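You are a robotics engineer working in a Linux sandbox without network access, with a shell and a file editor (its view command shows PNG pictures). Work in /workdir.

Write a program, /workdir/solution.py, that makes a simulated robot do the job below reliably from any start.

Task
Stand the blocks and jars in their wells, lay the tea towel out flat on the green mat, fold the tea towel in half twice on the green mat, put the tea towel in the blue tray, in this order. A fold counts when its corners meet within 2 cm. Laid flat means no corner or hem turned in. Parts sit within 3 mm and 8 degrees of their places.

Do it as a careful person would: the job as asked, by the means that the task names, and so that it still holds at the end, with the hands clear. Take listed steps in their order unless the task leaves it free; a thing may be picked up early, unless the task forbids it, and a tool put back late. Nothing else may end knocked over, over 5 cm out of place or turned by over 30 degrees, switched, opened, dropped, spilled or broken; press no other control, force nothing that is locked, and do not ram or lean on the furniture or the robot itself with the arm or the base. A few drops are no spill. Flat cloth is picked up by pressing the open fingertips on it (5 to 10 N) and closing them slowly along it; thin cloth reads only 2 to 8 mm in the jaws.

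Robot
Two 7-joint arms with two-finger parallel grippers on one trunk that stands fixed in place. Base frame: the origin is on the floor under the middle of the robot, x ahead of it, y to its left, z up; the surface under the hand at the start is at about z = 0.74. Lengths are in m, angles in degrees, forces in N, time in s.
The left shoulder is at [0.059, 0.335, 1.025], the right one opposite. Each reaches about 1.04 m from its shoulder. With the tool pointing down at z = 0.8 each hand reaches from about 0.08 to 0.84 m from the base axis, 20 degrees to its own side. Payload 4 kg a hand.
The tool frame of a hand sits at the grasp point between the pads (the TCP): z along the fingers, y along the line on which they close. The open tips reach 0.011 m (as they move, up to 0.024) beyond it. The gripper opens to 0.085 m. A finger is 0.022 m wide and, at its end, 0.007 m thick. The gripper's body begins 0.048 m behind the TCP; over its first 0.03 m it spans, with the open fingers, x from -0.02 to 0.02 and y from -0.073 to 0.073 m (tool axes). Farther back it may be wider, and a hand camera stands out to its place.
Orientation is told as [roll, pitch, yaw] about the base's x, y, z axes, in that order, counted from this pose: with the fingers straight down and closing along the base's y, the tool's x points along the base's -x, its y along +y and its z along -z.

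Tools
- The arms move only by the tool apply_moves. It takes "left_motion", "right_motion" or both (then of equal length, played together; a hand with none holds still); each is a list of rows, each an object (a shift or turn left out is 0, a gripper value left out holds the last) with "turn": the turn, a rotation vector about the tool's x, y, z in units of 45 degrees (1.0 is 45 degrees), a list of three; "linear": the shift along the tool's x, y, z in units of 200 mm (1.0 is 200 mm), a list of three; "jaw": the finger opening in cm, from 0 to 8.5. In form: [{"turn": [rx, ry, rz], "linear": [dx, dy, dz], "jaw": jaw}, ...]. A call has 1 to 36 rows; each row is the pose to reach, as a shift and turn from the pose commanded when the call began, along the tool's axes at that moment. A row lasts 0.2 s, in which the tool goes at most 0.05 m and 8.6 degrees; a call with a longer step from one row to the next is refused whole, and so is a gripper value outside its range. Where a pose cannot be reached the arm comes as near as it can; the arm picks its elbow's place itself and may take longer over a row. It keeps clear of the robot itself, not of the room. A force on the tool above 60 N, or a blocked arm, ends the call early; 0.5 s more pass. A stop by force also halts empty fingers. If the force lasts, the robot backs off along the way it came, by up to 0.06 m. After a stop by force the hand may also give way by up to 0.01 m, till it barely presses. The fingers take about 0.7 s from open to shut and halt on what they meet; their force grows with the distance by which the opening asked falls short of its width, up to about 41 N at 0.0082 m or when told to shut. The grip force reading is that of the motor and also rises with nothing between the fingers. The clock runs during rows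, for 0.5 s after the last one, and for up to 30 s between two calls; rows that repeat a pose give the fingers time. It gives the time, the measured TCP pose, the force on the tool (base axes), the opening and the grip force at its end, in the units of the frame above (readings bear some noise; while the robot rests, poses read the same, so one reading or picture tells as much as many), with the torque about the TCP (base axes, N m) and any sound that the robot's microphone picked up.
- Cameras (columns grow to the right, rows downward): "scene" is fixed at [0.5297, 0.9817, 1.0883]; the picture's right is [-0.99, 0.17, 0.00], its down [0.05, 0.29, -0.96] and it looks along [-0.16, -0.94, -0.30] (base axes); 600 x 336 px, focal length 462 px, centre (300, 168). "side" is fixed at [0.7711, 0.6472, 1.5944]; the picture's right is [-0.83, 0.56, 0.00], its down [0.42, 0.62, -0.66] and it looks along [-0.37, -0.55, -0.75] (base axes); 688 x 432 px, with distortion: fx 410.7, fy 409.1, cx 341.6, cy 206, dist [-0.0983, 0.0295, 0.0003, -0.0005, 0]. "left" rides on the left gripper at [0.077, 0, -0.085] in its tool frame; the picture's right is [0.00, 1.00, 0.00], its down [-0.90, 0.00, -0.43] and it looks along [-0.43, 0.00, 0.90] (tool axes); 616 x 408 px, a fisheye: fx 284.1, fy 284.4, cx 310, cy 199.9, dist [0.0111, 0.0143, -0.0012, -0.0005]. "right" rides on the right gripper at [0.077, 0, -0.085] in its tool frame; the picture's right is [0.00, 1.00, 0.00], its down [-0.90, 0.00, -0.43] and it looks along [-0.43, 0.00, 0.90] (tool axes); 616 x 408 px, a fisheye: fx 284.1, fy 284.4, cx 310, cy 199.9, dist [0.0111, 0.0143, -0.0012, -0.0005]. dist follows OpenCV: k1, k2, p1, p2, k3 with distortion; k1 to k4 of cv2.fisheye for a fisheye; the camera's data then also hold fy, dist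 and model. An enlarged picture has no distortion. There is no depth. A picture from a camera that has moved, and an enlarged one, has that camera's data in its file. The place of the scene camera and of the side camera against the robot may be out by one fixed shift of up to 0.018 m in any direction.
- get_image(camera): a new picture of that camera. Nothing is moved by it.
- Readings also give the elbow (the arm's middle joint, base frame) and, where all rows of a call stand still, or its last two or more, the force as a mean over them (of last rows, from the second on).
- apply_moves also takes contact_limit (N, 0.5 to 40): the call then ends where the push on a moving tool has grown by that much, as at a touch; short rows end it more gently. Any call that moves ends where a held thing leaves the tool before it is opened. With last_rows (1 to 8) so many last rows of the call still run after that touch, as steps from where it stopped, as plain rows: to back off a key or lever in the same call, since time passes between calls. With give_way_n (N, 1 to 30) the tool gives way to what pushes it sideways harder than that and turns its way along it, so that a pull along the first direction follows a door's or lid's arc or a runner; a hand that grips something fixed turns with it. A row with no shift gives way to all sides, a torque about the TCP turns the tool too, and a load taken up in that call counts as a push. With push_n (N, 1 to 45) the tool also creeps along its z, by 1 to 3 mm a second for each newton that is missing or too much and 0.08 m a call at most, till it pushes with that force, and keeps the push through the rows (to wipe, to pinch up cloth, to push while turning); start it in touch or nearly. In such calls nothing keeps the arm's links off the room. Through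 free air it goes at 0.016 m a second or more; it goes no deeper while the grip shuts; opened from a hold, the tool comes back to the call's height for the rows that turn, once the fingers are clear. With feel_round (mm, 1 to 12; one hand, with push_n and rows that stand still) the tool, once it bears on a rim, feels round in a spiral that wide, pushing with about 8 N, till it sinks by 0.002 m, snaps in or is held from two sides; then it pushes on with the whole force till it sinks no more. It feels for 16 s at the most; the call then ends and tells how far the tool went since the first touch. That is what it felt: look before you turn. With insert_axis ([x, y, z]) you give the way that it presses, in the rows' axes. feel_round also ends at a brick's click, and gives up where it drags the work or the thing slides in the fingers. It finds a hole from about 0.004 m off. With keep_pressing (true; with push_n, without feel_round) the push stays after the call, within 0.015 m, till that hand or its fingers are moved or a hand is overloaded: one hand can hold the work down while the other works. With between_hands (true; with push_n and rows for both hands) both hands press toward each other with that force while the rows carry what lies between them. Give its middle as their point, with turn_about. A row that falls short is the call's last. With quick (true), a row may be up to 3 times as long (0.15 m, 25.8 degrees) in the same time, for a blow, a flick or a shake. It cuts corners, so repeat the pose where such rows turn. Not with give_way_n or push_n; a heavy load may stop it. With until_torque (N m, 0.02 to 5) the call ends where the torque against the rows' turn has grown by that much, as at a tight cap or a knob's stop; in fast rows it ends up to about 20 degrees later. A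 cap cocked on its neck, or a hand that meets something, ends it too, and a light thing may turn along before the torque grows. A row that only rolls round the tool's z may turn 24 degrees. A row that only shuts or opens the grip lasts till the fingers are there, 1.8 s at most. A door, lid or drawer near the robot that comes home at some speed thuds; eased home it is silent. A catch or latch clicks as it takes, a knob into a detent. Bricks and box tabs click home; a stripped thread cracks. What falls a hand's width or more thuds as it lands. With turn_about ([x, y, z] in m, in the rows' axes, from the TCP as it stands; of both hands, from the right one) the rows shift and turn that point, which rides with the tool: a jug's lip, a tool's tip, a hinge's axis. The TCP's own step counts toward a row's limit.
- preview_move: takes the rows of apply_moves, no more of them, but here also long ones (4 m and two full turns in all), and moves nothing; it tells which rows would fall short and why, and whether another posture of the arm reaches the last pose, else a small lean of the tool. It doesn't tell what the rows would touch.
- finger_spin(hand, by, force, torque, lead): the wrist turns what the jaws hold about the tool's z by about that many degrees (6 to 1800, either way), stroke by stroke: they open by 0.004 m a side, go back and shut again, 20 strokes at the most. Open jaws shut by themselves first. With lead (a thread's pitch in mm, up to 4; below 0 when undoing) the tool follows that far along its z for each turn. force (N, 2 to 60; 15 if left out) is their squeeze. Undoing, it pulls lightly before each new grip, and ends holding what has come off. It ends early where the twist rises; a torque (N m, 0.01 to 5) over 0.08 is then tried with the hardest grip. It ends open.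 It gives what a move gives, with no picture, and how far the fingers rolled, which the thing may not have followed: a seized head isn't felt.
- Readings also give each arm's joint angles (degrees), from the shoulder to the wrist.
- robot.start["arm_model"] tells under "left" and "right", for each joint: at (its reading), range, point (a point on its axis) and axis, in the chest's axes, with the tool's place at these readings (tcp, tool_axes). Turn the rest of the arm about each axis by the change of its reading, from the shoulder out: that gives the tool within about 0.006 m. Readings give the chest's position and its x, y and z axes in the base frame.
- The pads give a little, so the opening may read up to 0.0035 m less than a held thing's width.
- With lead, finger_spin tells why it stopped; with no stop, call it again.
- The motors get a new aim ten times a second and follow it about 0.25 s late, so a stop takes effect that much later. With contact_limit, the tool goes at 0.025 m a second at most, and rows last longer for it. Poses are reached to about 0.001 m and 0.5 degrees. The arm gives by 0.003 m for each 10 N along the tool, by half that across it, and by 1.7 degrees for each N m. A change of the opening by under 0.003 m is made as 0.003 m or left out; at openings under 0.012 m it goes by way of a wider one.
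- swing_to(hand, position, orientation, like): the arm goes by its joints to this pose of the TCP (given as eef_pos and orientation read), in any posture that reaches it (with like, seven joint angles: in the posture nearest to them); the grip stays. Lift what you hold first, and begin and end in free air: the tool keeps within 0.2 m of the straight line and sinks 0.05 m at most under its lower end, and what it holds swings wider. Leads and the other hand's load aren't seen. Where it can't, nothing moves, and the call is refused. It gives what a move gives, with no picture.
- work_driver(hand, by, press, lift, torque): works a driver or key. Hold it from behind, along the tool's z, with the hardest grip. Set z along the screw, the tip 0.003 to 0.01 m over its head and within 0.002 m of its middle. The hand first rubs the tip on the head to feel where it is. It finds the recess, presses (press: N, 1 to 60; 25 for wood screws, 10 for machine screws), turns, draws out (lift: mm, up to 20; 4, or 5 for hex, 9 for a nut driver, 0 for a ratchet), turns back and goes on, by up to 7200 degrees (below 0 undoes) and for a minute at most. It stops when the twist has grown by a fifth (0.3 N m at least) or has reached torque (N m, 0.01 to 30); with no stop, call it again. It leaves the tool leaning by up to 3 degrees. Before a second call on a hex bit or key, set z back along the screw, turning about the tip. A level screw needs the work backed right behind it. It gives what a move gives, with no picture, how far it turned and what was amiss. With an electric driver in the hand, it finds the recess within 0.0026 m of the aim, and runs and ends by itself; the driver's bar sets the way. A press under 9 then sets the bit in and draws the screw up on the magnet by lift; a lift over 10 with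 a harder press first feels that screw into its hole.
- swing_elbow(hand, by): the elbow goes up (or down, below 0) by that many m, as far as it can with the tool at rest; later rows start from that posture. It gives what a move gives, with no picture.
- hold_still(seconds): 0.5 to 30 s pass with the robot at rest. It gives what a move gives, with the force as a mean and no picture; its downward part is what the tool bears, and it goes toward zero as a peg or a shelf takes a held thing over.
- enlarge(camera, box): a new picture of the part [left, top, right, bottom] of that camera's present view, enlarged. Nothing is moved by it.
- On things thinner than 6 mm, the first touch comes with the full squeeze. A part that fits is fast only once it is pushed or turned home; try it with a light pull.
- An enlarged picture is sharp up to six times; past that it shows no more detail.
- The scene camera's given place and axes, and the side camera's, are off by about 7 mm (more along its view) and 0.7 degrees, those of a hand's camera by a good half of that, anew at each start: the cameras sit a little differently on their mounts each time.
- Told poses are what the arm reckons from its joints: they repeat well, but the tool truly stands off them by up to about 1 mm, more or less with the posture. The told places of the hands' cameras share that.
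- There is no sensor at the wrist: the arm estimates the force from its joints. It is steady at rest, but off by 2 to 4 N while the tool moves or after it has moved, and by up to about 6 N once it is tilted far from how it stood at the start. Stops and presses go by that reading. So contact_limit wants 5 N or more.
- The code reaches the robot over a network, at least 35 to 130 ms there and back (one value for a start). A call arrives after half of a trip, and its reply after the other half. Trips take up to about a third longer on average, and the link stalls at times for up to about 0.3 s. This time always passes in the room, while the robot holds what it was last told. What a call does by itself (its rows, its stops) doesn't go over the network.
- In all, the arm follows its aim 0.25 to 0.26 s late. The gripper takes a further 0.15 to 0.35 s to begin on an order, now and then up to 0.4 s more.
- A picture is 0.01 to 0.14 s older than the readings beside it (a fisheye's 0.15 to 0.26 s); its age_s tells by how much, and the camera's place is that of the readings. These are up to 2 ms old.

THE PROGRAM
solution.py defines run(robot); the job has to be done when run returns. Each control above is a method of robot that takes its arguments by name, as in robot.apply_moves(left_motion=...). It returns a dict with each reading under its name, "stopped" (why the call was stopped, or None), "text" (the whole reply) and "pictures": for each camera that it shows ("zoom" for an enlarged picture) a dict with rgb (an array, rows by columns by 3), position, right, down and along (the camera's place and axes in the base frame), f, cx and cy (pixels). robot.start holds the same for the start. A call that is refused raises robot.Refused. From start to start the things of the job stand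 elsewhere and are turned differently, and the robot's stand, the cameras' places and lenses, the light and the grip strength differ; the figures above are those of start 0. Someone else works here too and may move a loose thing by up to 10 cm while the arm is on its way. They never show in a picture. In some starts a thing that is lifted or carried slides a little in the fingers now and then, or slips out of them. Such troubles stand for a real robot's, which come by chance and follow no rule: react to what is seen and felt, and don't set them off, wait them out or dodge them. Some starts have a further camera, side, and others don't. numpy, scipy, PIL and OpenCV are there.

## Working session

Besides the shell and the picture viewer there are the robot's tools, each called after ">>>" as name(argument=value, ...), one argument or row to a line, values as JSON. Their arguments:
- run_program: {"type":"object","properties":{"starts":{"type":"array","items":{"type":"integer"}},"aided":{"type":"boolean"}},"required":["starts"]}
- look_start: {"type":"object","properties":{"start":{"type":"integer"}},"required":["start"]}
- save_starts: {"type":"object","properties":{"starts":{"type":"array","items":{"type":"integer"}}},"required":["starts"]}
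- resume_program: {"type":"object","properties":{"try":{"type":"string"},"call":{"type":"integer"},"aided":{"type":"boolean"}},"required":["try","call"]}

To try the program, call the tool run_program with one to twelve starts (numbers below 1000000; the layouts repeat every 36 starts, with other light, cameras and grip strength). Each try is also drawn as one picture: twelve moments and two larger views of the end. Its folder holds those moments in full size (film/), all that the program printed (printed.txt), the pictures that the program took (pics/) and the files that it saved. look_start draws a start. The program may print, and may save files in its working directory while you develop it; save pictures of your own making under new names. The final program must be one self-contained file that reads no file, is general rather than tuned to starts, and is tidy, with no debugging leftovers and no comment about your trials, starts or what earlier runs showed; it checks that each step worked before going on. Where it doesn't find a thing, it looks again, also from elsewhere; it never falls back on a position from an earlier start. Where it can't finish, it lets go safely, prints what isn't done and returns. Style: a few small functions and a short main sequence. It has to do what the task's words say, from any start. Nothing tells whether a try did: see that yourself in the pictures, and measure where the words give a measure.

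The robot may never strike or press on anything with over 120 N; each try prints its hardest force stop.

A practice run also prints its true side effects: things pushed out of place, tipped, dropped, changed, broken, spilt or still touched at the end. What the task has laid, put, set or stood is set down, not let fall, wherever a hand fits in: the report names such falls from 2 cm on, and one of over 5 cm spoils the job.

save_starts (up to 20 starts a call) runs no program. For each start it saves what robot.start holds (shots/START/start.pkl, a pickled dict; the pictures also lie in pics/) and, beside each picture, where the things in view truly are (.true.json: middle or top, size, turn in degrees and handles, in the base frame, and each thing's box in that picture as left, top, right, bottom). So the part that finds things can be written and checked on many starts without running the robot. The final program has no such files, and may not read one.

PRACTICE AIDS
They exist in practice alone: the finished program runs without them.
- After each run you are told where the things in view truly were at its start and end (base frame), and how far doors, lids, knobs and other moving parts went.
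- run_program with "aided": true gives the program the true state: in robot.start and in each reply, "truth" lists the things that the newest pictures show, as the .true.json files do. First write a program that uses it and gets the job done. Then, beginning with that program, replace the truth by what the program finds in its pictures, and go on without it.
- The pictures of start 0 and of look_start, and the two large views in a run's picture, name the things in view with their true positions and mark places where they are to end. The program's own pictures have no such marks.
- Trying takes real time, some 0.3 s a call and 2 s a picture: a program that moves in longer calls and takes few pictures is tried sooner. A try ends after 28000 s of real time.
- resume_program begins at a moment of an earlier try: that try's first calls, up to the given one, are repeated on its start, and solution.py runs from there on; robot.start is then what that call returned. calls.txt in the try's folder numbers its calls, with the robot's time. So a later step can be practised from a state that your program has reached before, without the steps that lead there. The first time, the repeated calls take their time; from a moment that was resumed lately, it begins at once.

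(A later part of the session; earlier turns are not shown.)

```bash
cd /workdir; cat src/parts.py
```

```text
# ---------------------------------------------------------------- handling the parts

HAND = "left"
CARRY_Z = 0.865
PITCHES = [0] + [way * pitch for pitch in (10, 20, 30, 45, 55, 65, 90, 110) for way in (1, -1)]
PAD_SPOTS = ((0, 0.012), (0, 0.008), (0.004, 0.007), (-0.004, 0.007), (0.0055, 0.0055), (-0.0055, 0.0055))
BOX_BLEND = np.array([np.kron(np.kron([1 - a, a], [1 - b, b]), [1 - c, c]) for a, b, c in product(np.linspace(0, 1, 6), repeat=3)])
FIRM, SLIPPED = (0.001, 0.001, 0.0001, 0.002, 0.003, 0.05), (0.003, 0.001, 0.003, 0.01, 0.12, 0.1)
SLIDES = ((0, FIRM), (0, SLIPPED), (0.006, SLIPPED), (0.013, SLIPPED))
SEARCH_SPOTS = ((-0.16, 0), (-0.16, 0), (-0.17, -0.13), (-0.17, 0.13), (0, 0), (-0.02, -0.17), (-0.02, 0.17), (0.15, 0))


@dataclass
class Grip:
    """The tool's axes and point in the frame of the part that it holds."""
    kind: Kind
    axes: np.ndarray
    point: np.ndarray

    @staticmethod
    def between(pose, part):
        return Grip(part.kind, part.axes.T @ pose.axes, part.local(pose.pos))

    @property
    def opening(self):
        return self.kind.handle_width + 0.016

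    def pose_on(self, part):
        pose = pose_from(part.point(self.point), part.axes @ self.axes, 0.0)
        return replace(pose, yaw=easy_yaw(HAND, pose.pos, pose.yaw, 360))

    def part_in(self, pose):
        axes = pose.axes @ self.axes.T
        return Thing(self.kind.model, axes, pose.pos - axes @ self.point, self.kind)

    def strain(self, part, obstacles):
        """How awkward this grip on the part is for the arm and how tight for the hand; infinite if it is no good."""
        pose = self.pose_on(part)
        margin = min(arm_margin(HAND, pose), arm_margin(HAND, replace(pose, pos=at(pose.pos, CARRY_Z))))
        wrist = abs(posture(HAND, pose)[1][6]) + np.linalg.norm(pose.lean)
        if margin < 0 or wrist > 150:
            return np.inf
        hand = (BOX_BLEND @ hand_boxes(pose, self.opening)).reshape(-1, 3)
        room = min(thing.gap_to(hand).min() for thing in [part, *obstacles])
        return np.inf if room < 0.0025 else 3000 * max(0.006 - room, 0) + max(10 - margin, 0) + 0.05 * wrist


def grips_on(part, pitches):
    """Ways to hold a part by its head or its lid, each with how far it is from the best hold."""
    kind = part.kind
    for spin, pitch, (aside, depth) in product(heading(part.axes[2]) + np.arange(0, 360, 15), pitches, PAD_SPOTS):
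        axes = about_z(spin) @ FINGERS_DOWN @ turn(np.radians([0, pitch, 0]))
        point = kind.handle_height * UP - axes @ [aside, 0, tip_reach(kind.handle_width) - depth]
        yield abs(pitch) + 3000 * (abs(aside) + 0.012 - depth), Grip(kind, axes, point)


def best_move(part, goals, most_pitch, obstacles):
    """The easiest grip that takes the part to one of the goals, and that goal; None if there is none."""
    best, least = None, np.inf
    for cost, grip in sorted(grips_on(part, [pitch for pitch in PITCHES if abs(pitch) <= most_pitch]), key=lambda pair: pair[0]):
        if cost < least:
            cost += grip.strain(part, obstacles)
        for goal in goals:
            if cost < least and cost + grip.strain(goal, obstacles) < least:
                best, least = (grip, goal), cost + grip.strain(goal, obstacles)
    return best


def raised(thing, height):
    return replace(thing, place=thing.place + height * UP)


class PartsWork:
    def __init__(self, arms, eye, mat):
        self.arms, self.eye, self.mat = arms, eye, mat
        self.holder = self.find_holder(mat)
        self.filled, self.loose, self.grip = [], [], None

    @property
    def empty(self):
        return [(kind, well) for kind, well in WELLS if well not in [well for _, well in self.filled]]

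    @property
    def seated(self):
        return [self.seat(kind, well) for kind, well in self.filled]

    def seat(self, kind, well, spin=0.0):
        return Thing(kind.model, self.holder.axes @ about_z(spin), self.holder.point(at(well, -WELL_DEPTH)), kind)

    def views(self, target, distance, half_angle, yaws=(-90, -180, -270)):
        """Views of a point from several sides, beginning with the side that the hand is nearest to."""
        yaws = yaws[::-1] if self.arms.yaw[HAND] < np.mean(yaws) else yaws
        return [self.eye.look(target, yaw, distance, half_angle, 21) for yaw in yaws]

    def find_holder(self, mat):
        for ahead, left in ((0.05, 0.38), (-0.1, 0.38), (0.15, 0.45)):
            spot = at(mat.place(ahead, left), HOLDER_TOP)
            holder = holder_in(self.eye.look(spot, -180, 0.3, 32, 18), spot)
            if holder:
                return holder.fitted(self.views(holder.place, 0.24, 27), SLIDING)
        raise Trouble("the holder was not found")

    def survey(self, spot):
        target = self.holder.point(at(spot, 0))
        views = self.views(target, 0.29, 33, (0, -90, -180, -270))
        self.loose = parts_in(views, self.holder, target, (0.28, 0.34), [kind for kind, _ in self.empty], self.seated)
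        dbg_parts(self, 'survey', self.loose, views)

    def inspect(self, place):
        """The part near a place, from close by."""
        for _ in range(2):
            views = self.views(place, 0.245, 16)
            parts = parts_in(views, self.holder, place, (0.09, 0.09), [kind for kind, _ in self.empty], self.seated)
            part = min(parts, key=lambda part: np.linalg.norm(part.middle - place), default=None)
            if part is None or np.linalg.norm(part.middle - place) < 0.02:
                break
            place = part.middle
        if part is None or part.score(views) < 0.28:
            dbg_parts(self, 'none', parts, views)
            raise Trouble("a part is not where it was seen")
        part = part.fitted(views, LOOSE, reaches=(0.001, 0.001))
        dbg_parts(self, 'loose', [part], views)
        if part.tilt < 4:
            part = replace(part, axes=about_z(heading(part.axes[:, 0])))
        gap = gaps_below(part.point(part.model.points), self.holder)
        return raised(part, -np.clip(gap, -0.003, 0.003)).fitted(views, SLIDING, reaches=(0.002, 0.001))

    def spare_spot(self):
        """A free place on the board or the mat, at a distance at which the hand can lean well."""
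        spots = [self.holder.point([x, y, BOARD_TOP - HOLDER_TOP]) for x in (-0.15, -0.2) for y in (0, 0.04, -0.04)]
        spots = [spot for spot in spots if all(np.linalg.norm(part.middle - spot) > 0.065 for part in self.loose)]
        return min([*spots, at(self.mat.place(0.15, 0.225), TABLE_Z)],
                   key=lambda spot: abs(np.linalg.norm((spot - SHOULDER[HAND])[:2]) - 0.55))

    def plan(self, part, is_on_its_lid):
        """A grip and a goal: the well if that can be done in one go, or else a handier pose on a spare spot."""
        def laid(axes):
            goal = Thing(kind.model, axes, spot, kind)
            return raised(goal, spot[2] - goal.point(kind.model.points)[:, 2].min())

        def options():
            if is_on_its_lid:
                yield [laid(leaning(90 * direction(way)) @ about_z(spin)) for way, spin in product(range(0, 360, 45), repeat=2)], 65
            else:
                yield from ((seats, 30), (standing, 65))
                turned = (laid(about_z(way - heading(part.axes[:, 2])) @ part.axes) for way in (90, -90, 135, -135, 45, -45, 180))
                yield from (([goal], 110) for goal in turned if best_move(goal, standing, 65, obstacles))

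        kind, spot, obstacles = part.kind, self.spare_spot(), [self.holder, *self.loose, *self.seated]
        well = next(well for other, well in self.empty if other is kind)
        seats = [self.seat(kind, well, spin) for spin in np.arange(0, 360, kind.period)]
        standing = [laid(about_z(spin)) for spin in range(0, 360, 30)]
        for goals, most_pitch in options():
            move = best_move(part, goals, most_pitch, obstacles)
            if move:
                log('PLAN', kind.name, most_pitch, *[(round(p.yaw), p.lean.round().tolist()) for p in (move[0].pose_on(part), move[0].pose_on(move[1]))])
                return *move, well if goals is seats else None
        raise Trouble(f"no way was found to move the {kind.name}")

    @property
    def held(self):
        return self.grip.part_in(self.arms.pose(HAND))

    def pick(self, part):
        pose = replace(self.grip.pose_on(part), jaw=self.grip.opening)
        self.arms.travel(HAND, pose.moved(-0.035 * pose.axes[:, 2]))
        view = self.eye.picture(part.middle, 18)
        part = part.fitted([view], (0.001, 0.001, 0.0002, 0.002, 0.002, 0.03), reaches=(0.002, 0.001))
        dbg_parts(self, 'hover', [part], [view])
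        if part.score([view]) < 0.25:
            raise Trouble(f"the {part.kind.name} has moved")
        pose = self.grip.pose_on(part)
        self.arms.go({HAND: pose.moved(-0.025 * pose.axes[:, 2])})
        self.arms.go({HAND: pose}, step=0.005, contact_limit=8)
        self.arms.set_jaws({HAND: 0.0})
        if abs(self.arms.width(HAND) - part.kind.handle_width) > 0.003:
            raise Trouble(f"the {part.kind.name} is not in the fingers")
        self.grip = Grip.between(self.arms.pose(HAND), part)

    def carry(self, goal):
        """Takes the held part up, across and down to a pose."""
        here, there = self.arms.pose(HAND), self.grip.pose_on(goal)
        across = [here.toward(there, share) for share in np.linspace(0, 1, 5)]
        self.arms.go({HAND: [reachable(HAND, replace(pose, pos=at(pose.pos, CARRY_Z))) for pose in across] + [there]}, step=0.025)

    def regard(self):
        """Sees how the part now sits in the fingers, in which it may have slid; gives the view."""
        tool, held = self.arms.pose(HAND), self.held
        view = self.eye.picture(held.place, 24)
        seen = [raised(held, -sag).searched([view], leeway, tool.axes).fitted([view], leeway, tool.axes, (0.001, 0.0006))
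                for sag, leeway in SLIDES]
        log('slides', *[part.score([view]) for part in seen])
        best = max(seen, key=lambda part: part.score([view]) + 0.04 * (part is seen[0]))
        dbg_parts(self, 'held', [best], [view], held)
        if best.score([view]) < 0.2:
            raise Trouble(f"the {held.kind.name} is out of place in the fingers")
        self.grip = Grip.between(tool, best)
        return view

    def refit_holder(self, view):
        for part in [self.held, *self.seated]:
            view.hide(part.point(part.model.points * 1.1))
        was = self.holder
        self.holder = replace(self.holder, model=holder_model(self.empty)).fitted([view], SLIDING, reaches=(0.002, 0.001, 0.0006))
        log('holder', (self.holder.place - was.place) * 1000, heading(self.holder.axes[:, 0]), self.holder.score([view]))

    def lower(self, goal, height):
        """Lowers the held part from that height till it bears on something."""
        self.arms.go({HAND: self.grip.pose_on(raised(goal, height + 0.008))})
        if not self.arms.move({HAND: self.grip.pose_on(raised(goal, height))}, step=0.004, contact_limit=7):
            self.arms.move({HAND: self.grip.pose_on(raised(goal, -0.005))}, step=0.0015, contact_limit=6)
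        log('lowered', (self.held.place - goal.place) * 1000, self.arms.force(HAND))

    def insert(self, goal, well):
        kind, spin = goal.kind, heading((self.holder.axes.T @ goal.axes)[:, 0])
        self.carry(raised(goal, WELL_DEPTH + 0.018))
        for _ in range(3):
            self.refit_holder(self.regard())
            goal = self.seat(kind, well, spin)
            self.lower(goal, WELL_DEPTH + 0.003)
            if 0.004 < self.held.place[2] - goal.place[2] < WELL_DEPTH + 0.004:
                here = self.arms.pose(HAND)
                self.arms.play({HAND: [here] * 2}, push_n=8, feel_round=3, insert_axis=(here.axes.T @ -UP).tolist())
            log('felt', (self.held.place - goal.place) * 1000)
            if self.held.place[2] - goal.place[2] < 0.004:
                return self.filled.append((kind, well))
            self.arms.go({HAND: self.grip.pose_on(raised(goal, WELL_DEPTH + 0.018))}, step=0.01)
        raise Trouble(f"the {kind.name} does not go into its well")

    def set_down(self, goal):
        self.carry(raised(goal, 0.02))
        self.regard()
        self.lower(goal, 0.008)

    def let_go(self):
        self.arms.move({HAND: self.arms.pose(HAND).moved(0.001 * UP)})
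        self.arms.set_jaws({HAND: self.grip.opening})
        here = self.arms.pose(HAND)
        self.arms.go({HAND: here.moved(-0.03 * here.axes[:, 2])}, step=0.015)

    def put_back(self, part):
        """After a mishap, sets what is still in the fingers down where it came from."""
        if self.arms.width(HAND) > 0.005 and self.arms.reading[HAND + "_grip_force"] > 10:
            self.carry(raised(part, 0.02))
            self.lower(part, 0.012)
        self.let_go()

    def put_away(self, place):
        """Takes the part near a place to its well, by way of the board if it has to be turned first."""
        for _ in range(4):
            part = self.inspect(place)
            is_on_its_lid = part.kind.is_jar and part.tilt > 150
            part = end_for_end(part) if is_on_its_lid else part
            self.grip, goal, well = self.plan(part, is_on_its_lid)
            try:
                self.pick(part)
                self.insert(goal, well) if well else self.set_down(goal)
            except Trouble:
                self.put_back(part)
                raise
            self.let_go()
            if well:
                return
            place = goal.middle

    def check_wells(self):
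        """Keeps as filled the wells in which their parts are seen to sit."""
        views = self.views(self.holder.place, 0.25, 24)
        self.holder = replace(self.holder, model=holder_model([])).fitted(views, SLIDING)
        for kind, well in list(self.filled):
            seat = replace(self.seat(kind, well), model=kind.model.above(WELL_DEPTH + 0.002))
            seen = seat.fitted(views, LOOSE)
            seen = lid_end_up(seen, views) if kind.is_jar else seen
            log('WELL', kind.name, (seen.place - seat.place) * 1000, seen.tilt, seen.score(views))
            if seen.score(views) < 0.2 or np.linalg.norm(seen.place - seat.place) > 0.004 or seen.tilt > 8:
                self.filled.remove((kind, well))
        dbg_parts(self, 'wells', self.seated, views)

    def fill_wells(self):
        spots = list(SEARCH_SPOTS) * 2
        while spots:
            self.survey(spots.pop(0))
            self.loose.sort(key=lambda part: (part.tilt > 45, -part.place[0]))
            while self.loose:
                try:
                    self.put_away(self.loose.pop(0).middle)
                except Trouble as trouble:
                    print(f"Trying again: {trouble}.")
                    log('TROUBLE', trouble)
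            if not self.empty:
                self.check_wells()
            if not self.empty:
                return
        raise Trouble("not in a well: " + ", ".join(kind.name for kind, _ in self.empty))
```

```bash
cd /workdir; cat src/seeing.py; ls runs | tail -40
```

```text
# ---------------------------------------------------------------- seeing the parts

RUBBER, BASE_HEIGHT, HEAD_HEIGHT, HEAD_RADIUS = 0.0028, 0.015, 0.032, 0.008
KNOB = ((0.0063, 0.017), (0.0063, 0.0225), (0.008, 0.0265), (0.008, 0.032), (0.008, 0.037), (0.0072, 0.039), (0.005, 0.04))
JAR_RADIUS, LID_HEIGHT, JAR_HEIGHT = 0.012, 0.0325, 0.042
HOLDER_SIZE, HOLDER_TOP, WELL_DEPTH, PLAY = np.array([0.15, 0.16]), 0.767, 0.011, 0.0008
BOARD_SIZE, BOARD_TOP, BOARD_OFFSET = np.array([0.345, 0.19]), 0.749, np.array([-0.085, 0.0])


def regular(sides, inradius):
    """A regular polygon with one side square to -x, counter-clockwise."""
    angles = 180 + (np.arange(sides) + 0.5) * 360 / sides
    return direction(angles).T * inradius / np.cos(np.pi / sides)


def oblong(length, width):
    return regular(4, 0.5) * [length, width]


def wall_normals(polygon):
    return -np.array([left_of(unit(b - a)) for a, b in zip(polygon, np.roll(polygon, -1, axis=0))])


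def prism(polygon, bottom, top):
    """The faces of an upright prism, each as its outward normal and its offset."""
    walls = [(*normal, 0, normal @ corner) for normal, corner in zip(wall_normals(polygon), polygon)]
    return np.array(walls + [(0, 0, 1, top), (0, 0, -1, -bottom)])


def rim_edges(polygon, z, facing, spacing=0.004):
    """Samples along a level polygon: point, tangent and the normals of the two faces that meet there."""
    for a, b in zip(polygon, np.roll(polygon, -1, axis=0)):
        count, along = max(1, round(np.linalg.norm(b - a) / spacing)), unit(b - a)
        wall = at(-left_of(along), 0)
        for share in (np.arange(count) + 0.5) / count:
            yield at(a + (b - a) * share, z), at(along, 0), wall, facing * UP if facing else wall


def corner_edges(polygon, heights):
    for before, corner, after in zip(np.roll(polygon, 1, axis=0), polygon, np.roll(polygon, -1, axis=0)):
        for z in heights:
            yield at(corner, z), UP, at(-left_of(unit(corner - before)), 0), at(-left_of(unit(after - corner)), 0)


def turned_surface(profile):
    """Samples of a surface of revolution. They have no tangent and count where they are seen edge-on."""
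    for a, b in zip(np.array(profile), np.array(profile[1:])):
        (radius, z), (outward, upward) = (a + b) / 2, -left_of(unit(b - a))
        for radial in direction(np.arange(0, 360, 20)).T:
            yield at(radius * radial, z), np.zeros(3), at(outward * radial, upward), at(outward * radial, upward)


class Model:
    """A thing in its own frame: the prisms that it fills, and samples of the edges that it shows."""

    def __init__(self, solids, *edges):
        self.solids, self.samples = solids, np.array([edge for group in edges for edge in group])
        self.points, self.tangents, self.normals = self.samples[:, 0], self.samples[:, 1], self.samples[:, 2:]
        self.smooth = ~self.tangents.any(1)

    def above(self, height):
        return Model(self.solids, self.samples[self.points[:, 2] > height])

    def sighted(self, view, turns, places):
        """For many poses at once, the samples that the view shows: pose, sample, pixel and the edge's normal."""
        rays = np.einsum("mji,mj->mi", turns, view.origin - places)[:, None] - self.points
        facing = np.einsum("mni,nki->mnk", rays, self.normals).max(2) / np.linalg.norm(rays[:, :1], axis=2)
        pose, index = np.nonzero(np.where(self.smooth, np.abs(facing) < 0.17, facing > 0.05))
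        across = np.where(self.smooth[index, None], self.normals[index, 0], np.cross(self.tangents[index], rays[pose, index]))
        pixels = view.project(np.einsum("kij,kj->ki", turns[pose], self.points[index]) + places[pose])
        normals = np.einsum("kij,kj->ki", turns[pose], across) @ view.axes[:, :2]
        shown = sample(view.clear, pixels) > 0.5
        normals /= 1e-12 + np.linalg.norm(normals, axis=1, keepdims=True)
        return pose[shown], index[shown], pixels[shown], normals[shown]

    def support(self, views, turns, places, blur):
        """How well, from 0 to 1, the views' edges bear out each of many poses, give or take `blur` metres."""
        total, count = np.zeros(len(places)), np.full(len(places), 10.0)
        for view in views:
            pose, _, pixels, normals = self.sighted(view, turns, places)
            edges = view.edges(max(0.6, round(blur * view.pixels_at(places[0]) * 2) / 2))
            total += np.bincount(pose, (sample(edges, pixels) * doubled(normals)).sum(1), len(places))
            count += np.bincount(pose, minlength=len(places))
        return total / count

    def matches(self, view, axes, place, reach):
        """Samples with the picture's strongest edge within `reach` pixels across: point, pixel, normal, weight."""
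        _, index, pixels, normals = self.sighted(view, axes[None], place[None])
        steps = np.linspace(-reach, reach, 21)
        slopes = sample(view.slopes, pixels[:, None] + steps[:, None] * normals[:, None]).reshape(-1, 21, 2, 3)
        strength = np.linalg.norm(np.einsum("nsdc,nd->nsc", slopes, normals), axis=2)
        peaks = (strength[:, 1:-1] >= strength[:, :-2]) & (strength[:, 1:-1] > strength[:, 2:])
        best = 1 + np.argmax(peaks * np.sqrt(strength[:, 1:-1]) * (1 - 0.6 * (steps[1:-1] / reach) ** 2), axis=1)
        rows = np.arange(len(best))
        before, top, after = (strength[rows, best + k] for k in (-1, 0, 1))
        offset = steps[best] + reach / 20 * np.clip((after - before) / np.maximum(2 * top - before - after, 1e-9), -1, 1)
        weight = peaks.any(1) * top ** 2 / (EDGE_FLOOR ** 2 + (slopes[rows, best] ** 2).sum((1, 2)))
        return self.points[index], pixels + offset[:, None] * normals, normals, weight

    def misfits(self, views, axes, place, reach):
        """A function that gives, for a pose near this one, the distances in pixels to the matching edges."""
        found = [self.matches(view, axes, place, reach * view.pixels_at(place)) for view in views]
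        return lambda axes, place: np.concatenate([
            weight * softened(((view.project(points @ axes.T + place) - pixels) * normals).sum(1), 0.2 * reach * view.pixels_at(place))
            for view, (points, pixels, normals, weight) in zip(views, found)])


@dataclass
class Kind:
    """A kind of part: its foot, the turn after which it looks the same, and its wells in the holder's frame."""
    name: str
    foot: np.ndarray
    period: float
    wells: tuple

    def __post_init__(self):
        self.is_jar = len(self.wells) > 1
        if self.is_jar:
            self.handle_height, self.handle_width = JAR_HEIGHT - 0.009, 2 * JAR_RADIUS
            self.model = Model([prism(self.foot, 0, JAR_HEIGHT)], rim_edges(self.foot, 0, -1),
                               rim_edges(self.foot, LID_HEIGHT, 0), rim_edges(self.foot * 0.96, JAR_HEIGHT, 1),
                               turned_surface([(JAR_RADIUS, z) for z in np.linspace(0, LID_HEIGHT, 6)]))
        else:
            self.handle_height, self.handle_width = HEAD_HEIGHT, 2 * HEAD_RADIUS
            walls = corner_edges(self.foot, (0.007, 0.012)) if self.period > 30 else turned_surface(
                [(0.017, z) for z in (0.002, 0.008, BASE_HEIGHT)])
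            self.model = Model([prism(self.foot, 0, BASE_HEIGHT), prism(regular(8, HEAD_RADIUS), BASE_HEIGHT, 0.04)],
                               rim_edges(self.foot, 0, -1), rim_edges(self.foot, RUBBER, 0),
                               rim_edges(self.foot, BASE_HEIGHT, 1), walls, turned_surface(KNOB))


KINDS = (Kind("oblong block", oblong(0.042, 0.020), 180, ((-0.042, -0.052),)),
         Kind("square block", regular(4, 0.015), 90, ((-0.048, 0.0),)),
         Kind("round block", regular(16, 0.0167), 22.5, ((-0.048, 0.052),)),
         Kind("six-sided block", regular(6, 0.016), 60, ((0.002, -0.008),)),
         Kind("three-sided block", regular(3, 0.0115), 120, ((-0.0035, 0.045),)),
         Kind("ink jar", regular(12, JAR_RADIUS), 30, ((0.05, 0.03), (0.05, -0.035))))
WELLS = [(kind, well) for kind in KINDS for well in kind.wells]


def well_rim(kind, well):
    both = wall_normals(kind.foot) + np.roll(wall_normals(kind.foot), 1, axis=0)
    return kind.foot + well + 2 * PLAY * both / (both ** 2).sum(1, keepdims=True)


def holder_model(wells):
    """The holder with these wells empty, on its board between the board's corner stops, on the table."""
    solids = [prism(oblong(*HOLDER_SIZE), -1, 0), prism(oblong(*HOLDER_SIZE + 0.018), -1, -0.01),
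              prism(oblong(*BOARD_SIZE) + BOARD_OFFSET, -1, BOARD_TOP - HOLDER_TOP),
              prism(oblong(3, 3), -1, TABLE_Z - HOLDER_TOP)]
    return Model(solids, rim_edges(oblong(*HOLDER_SIZE), 0, 1, 0.008),
                 *(rim_edges(well_rim(kind, well)[::-1], 0, 1) for kind, well in wells))


@dataclass
class Thing:
    """A part, or the holder, as it stands: `place` is the middle of a part's foot or of the holder's top."""
    model: Model
    axes: np.ndarray
    place: np.ndarray
    kind: Kind = None

    @property
    def tilt(self):
        return np.degrees(np.arccos(np.clip(self.axes[2, 2], -1, 1)))

    @property
    def middle(self):
        return self.point(0.015 * UP)

    def point(self, local):
        return self.place + np.asarray(local) @ self.axes.T

    def local(self, points):
        return (points - self.place) @ self.axes

    def gap_to(self, points):
        """About how far the points lie outside it."""
        local = self.local(points)
        return np.min([(local @ faces[:, :3].T - faces[:, 3]).max(-1) for faces in self.model.solids], axis=0)

    def score(self, views):
        return self.model.support(views, self.axes[None], self.place[None], 0.0003)[0]

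    def changes(self, amounts, frame):
        """Axes and places after shifts and turns along the frame's axes; the turns are about a block's head."""
        axes, pivot = turn(amounts[..., 3:] @ frame.T) @ self.axes, UP * HEAD_HEIGHT * (self.kind is not None)
        return axes, self.point(pivot) + amounts[..., :3] @ frame.T - axes @ pivot

    def searched(self, views, leeway, frame=np.eye(3)):
        """The pose, within about the leeway of three shifts and three turns, that the views bear out best."""
        random, best = np.random.default_rng(0), np.zeros((1, 6))
        for spread, blur in ((1.0, 0.0015), (0.5, 0.001), (0.25, 0.0006)):
            trials = np.vstack([best, best[random.integers(len(best), size=300)] + random.normal(size=(300, 6)) * spread])
            scores = self.model.support(views, *self.changes(trials * leeway, frame), blur)
            best = trials[np.argsort(0.005 * (trials ** 2).sum(1) - scores)[:8]]
        return Thing(self.model, *self.changes(best[0] * leeway, frame), self.kind)

    def fitted(self, views, leeway, frame=np.eye(3), reaches=(0.003, 0.002, 0.001, 0.001)):
        """The pose nearby, within the leeway of three shifts and three turns, at which the edges fit the views best."""
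        leeway, change = np.array(leeway), np.zeros(6)
        for reach in reaches:
            misfits = self.model.misfits(views, *self.changes(change, frame), reach)
            change = least_squares(lambda change: np.concatenate([misfits(*self.changes(change, frame)), change / leeway]),
                                   change, x_scale=np.minimum(leeway, [0.001] * 3 + [0.05] * 3), max_nfev=8).x
        return Thing(self.model, *self.changes(change, frame), self.kind)


LOOSE = (0.004, 0.004, 0.004, 0.3, 0.3, 0.3)
SLIDING = (0.004, 0.004, 0.00002, 0.0002, 0.0002, 0.3)


def holder_in(view, middle):
    """The holder, found by its reddish top and the pattern of its wells, or None."""
    top = TopView(view, middle, (0.6, 0.6), HOLDER_TOP)
    red, blue = tints(cv2.GaussianBlur(top.rgb, (0, 0), 1.5))
    labels, _ = ndimage.label(opened((red > 0.65) & (red < 1.1) & (red + blue > 0.55), 5))
    options = []
    for patch in (labels == label for label in 1 + np.flatnonzero(np.bincount(labels.ravel())[1:] > 5000)):
        middle, size, angle = cv2.minAreaRect(np.float32(top.place(outline(patch)) * 1000))
        options += [Thing(holder_model(WELLS), about_z(angle + quarter), at(np.array(middle) / 1000, HOLDER_TOP))
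                    .searched([view], (0.006, 0.006, 0, 0, 0, 0.04)).fitted([view], SLIDING)
                    for quarter in range(0, 360, 90) if max(size) < 230]
    holder = max(options, key=lambda option: option.score([view]), default=None)
    return holder if holder and holder.score([view]) > 0.3 else None


def peaks_in(values, grid, apart, count):
    """The grid points of the highest values that lie some way apart."""
    values, grid = values.ravel().copy(), grid.reshape(-1, 3)
    for _ in range(count):
        best = grid[np.argmax(values)]
        yield best, values.max()
        values[np.linalg.norm(grid - best, axis=1) < apart] = -np.inf


def orange_in(view):
    red, blue = tints(view.rgb)
    return np.float32(red - blue > 1.55)


def seeds(views, middle, size):
    """Likely places of the blocks' heads, which look round from all sides, and of the jars' orange bodies."""
    sides = [np.arange(-side / 2, side / 2, 0.002) for side in size]
    grid = np.stack(np.meshgrid(*sides, np.arange(0.007, 0.064, 0.004)), -1) + at(middle, TABLE_Z)
    roundness, colour, count = np.zeros((3,) + grid.shape[:-1])
    for view in views:
        pixels, radius = view.project(grid), HEAD_RADIUS * view.pixels_at(grid)
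        shown, radii = sample(view.clear, pixels), np.geomspace(*np.percentile(radius, [2, 98]), 5)
        nearest = np.abs(radius[..., None] - radii).argmin(-1)
        for i, ring in enumerate(radii):
            roundness += shown * (nearest == i) * sample(view.rings(ring), pixels)
        colour += shown * sample(cv2.GaussianBlur(orange_in(view), (0, 0), 0.7 * radii[2]), pixels)
        count += shown
    count = np.maximum(count, 0.7 * len(views))
    many = round(40 * size[0])
    return list(peaks_in(roundness / count, grid, 0.015, many)), list(peaks_in(colour / count, grid, 0.03, many // 3))


def trial_turns(period):
    """Turns that cover the ways in which a part with this period may stand or lie."""
    leans = [tilt * direction(way) for tilt in (0, 12, 24, 36, 50, 65, 78, 90, 102)
             for way in np.linspace(0, 360, max(1, round(28 * np.sin(np.radians(tilt)))), endpoint=False)]
    spins = np.array([about_z(spin) for spin in (np.arange(0, period, 12) if period > 30 else [0])])
    return np.concatenate([leaning(lean) @ spins for lean in leans])


def gaps_below(points, holder):
    """How far each set of points floats over what lies beneath it; in a well it may lie lower."""
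    over_wells = (np.abs(holder.local(points.mean(-2))[..., :2]) < HOLDER_SIZE / 2).all(-1)
    gaps = holder.gap_to(points).min(-1)
    return np.clip(0, gaps, gaps + WELL_DEPTH * over_wells)


def best_pose(kind, seed, views, holder):
    """The pose of a part of this kind, with its head or its body near the seed, that the views bear out best."""
    random, pivot = np.random.default_rng(0), UP * (0.016 if kind.is_jar else HEAD_HEIGHT)
    turns = trial_turns(kind.period)
    middles = np.tile(seed, (len(turns), 1))
    for spread, keep, brood in ((1.0, 12, 20), (0.6, 6, 25), (0.3, 3, 30), (0.0, 1, 1)):
        gaps = gaps_below((kind.model.points[::3] - pivot) @ turns.transpose(0, 2, 1) + middles[:, None], holder)
        if kind.is_jar and spread == 1:
            middles, gaps = middles - gaps[:, None] * UP, 0 * gaps
        near = np.argsort(np.abs(gaps))[:max(40, (np.abs(gaps) < 0.006).sum())]
        turns, middles = turns[near], middles[near]
        scores = kind.model.support(views, turns, middles - turns @ pivot, 0.0006 + 0.0009 * spread)
        best = np.repeat(np.argsort(15 * np.abs(gaps[near]) - scores)[:keep], brood)
        noise = random.normal(size=(len(best), 6)) * spread * (np.arange(len(best)) % brood > 0)[:, None]
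        turns, middles = turn(0.09 * noise[:, :3]) @ turns[best], middles[best] + 0.0015 * noise[:, 3:]
    part = Thing(kind.model, turns[0], middles[0] - turns[0] @ pivot, kind)
    return (lid_end_up(part, views) if kind.is_jar else part).fitted(views, LOOSE, reaches=(0.002, 0.001))


def end_for_end(jar):
    return replace(jar, axes=jar.axes @ FINGERS_DOWN, place=jar.point(JAR_HEIGHT * UP))


def lid_end_up(jar, views):
    """The jar, turned end for end if its orange shows at the wrong end."""
    wrong = 0.0
    for view, end in product(views, (1, -1)):
        sight = unit(jar.local(view.origin))
        aside, cap = at(unit(sight[:2]), 0), JAR_HEIGHT * UP * (end > 0)
        orange = sample(orange_in(view), view.project(jar.point([cap, cap - 0.004 * end * UP + JAR_RADIUS * aside])))
        wrong += end * (orange - 0.4) @ [max(end * sight[2], 0), sight @ aside]
    return end_for_end(jar) if wrong > 0 else jar


def parts_in(views, holder, middle, size, kinds, known):
    """The parts of the given kinds (one may be listed twice) that the views show in a region, besides the known ones."""
    heads, bodies = ([seed for seed, strength in found if strength > least
                      and all(part.gap_to(seed) > 0.004 for part in known)]
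                     for found, least in zip(seeds(views, middle, size), (0.08, 0.25)))
    found = [best_pose(kind, seed, views, holder) for kind in {kind.name: kind for kind in kinds}.values()
             for seed in (bodies if kind.is_jar else heads)]
    parts, wanted = [], [kind.name for kind in kinds]
    for part in sorted(found, key=lambda part: -part.score(views)):
        free = all(np.linalg.norm(part.middle - other.middle) > 0.018 for other in parts + known)
        if part.kind.name in wanted and free and part.score(views) > 0.22:
            wanted.remove(part.kind.name)
            parts.append(part)
    return parts
017_start0
017_start1
017_start2
017_start21
018_start0
018_start1
018_start2
018_start21
018_start22
018_start28
018_start32
018_start4
019_start0
019_start1
019_start2
019_start21
019_start22
019_start3
019_start4
019_start5
020_start0
020_start1
020_start21
020_start5
021_start12
021_start21
021_start36
021_start39
021_start4
021_start46
021_start49
021_start5
021_start74
021_start81
021_start94
021_start97
022_start49
023_start49
024_start49
025_start49
```

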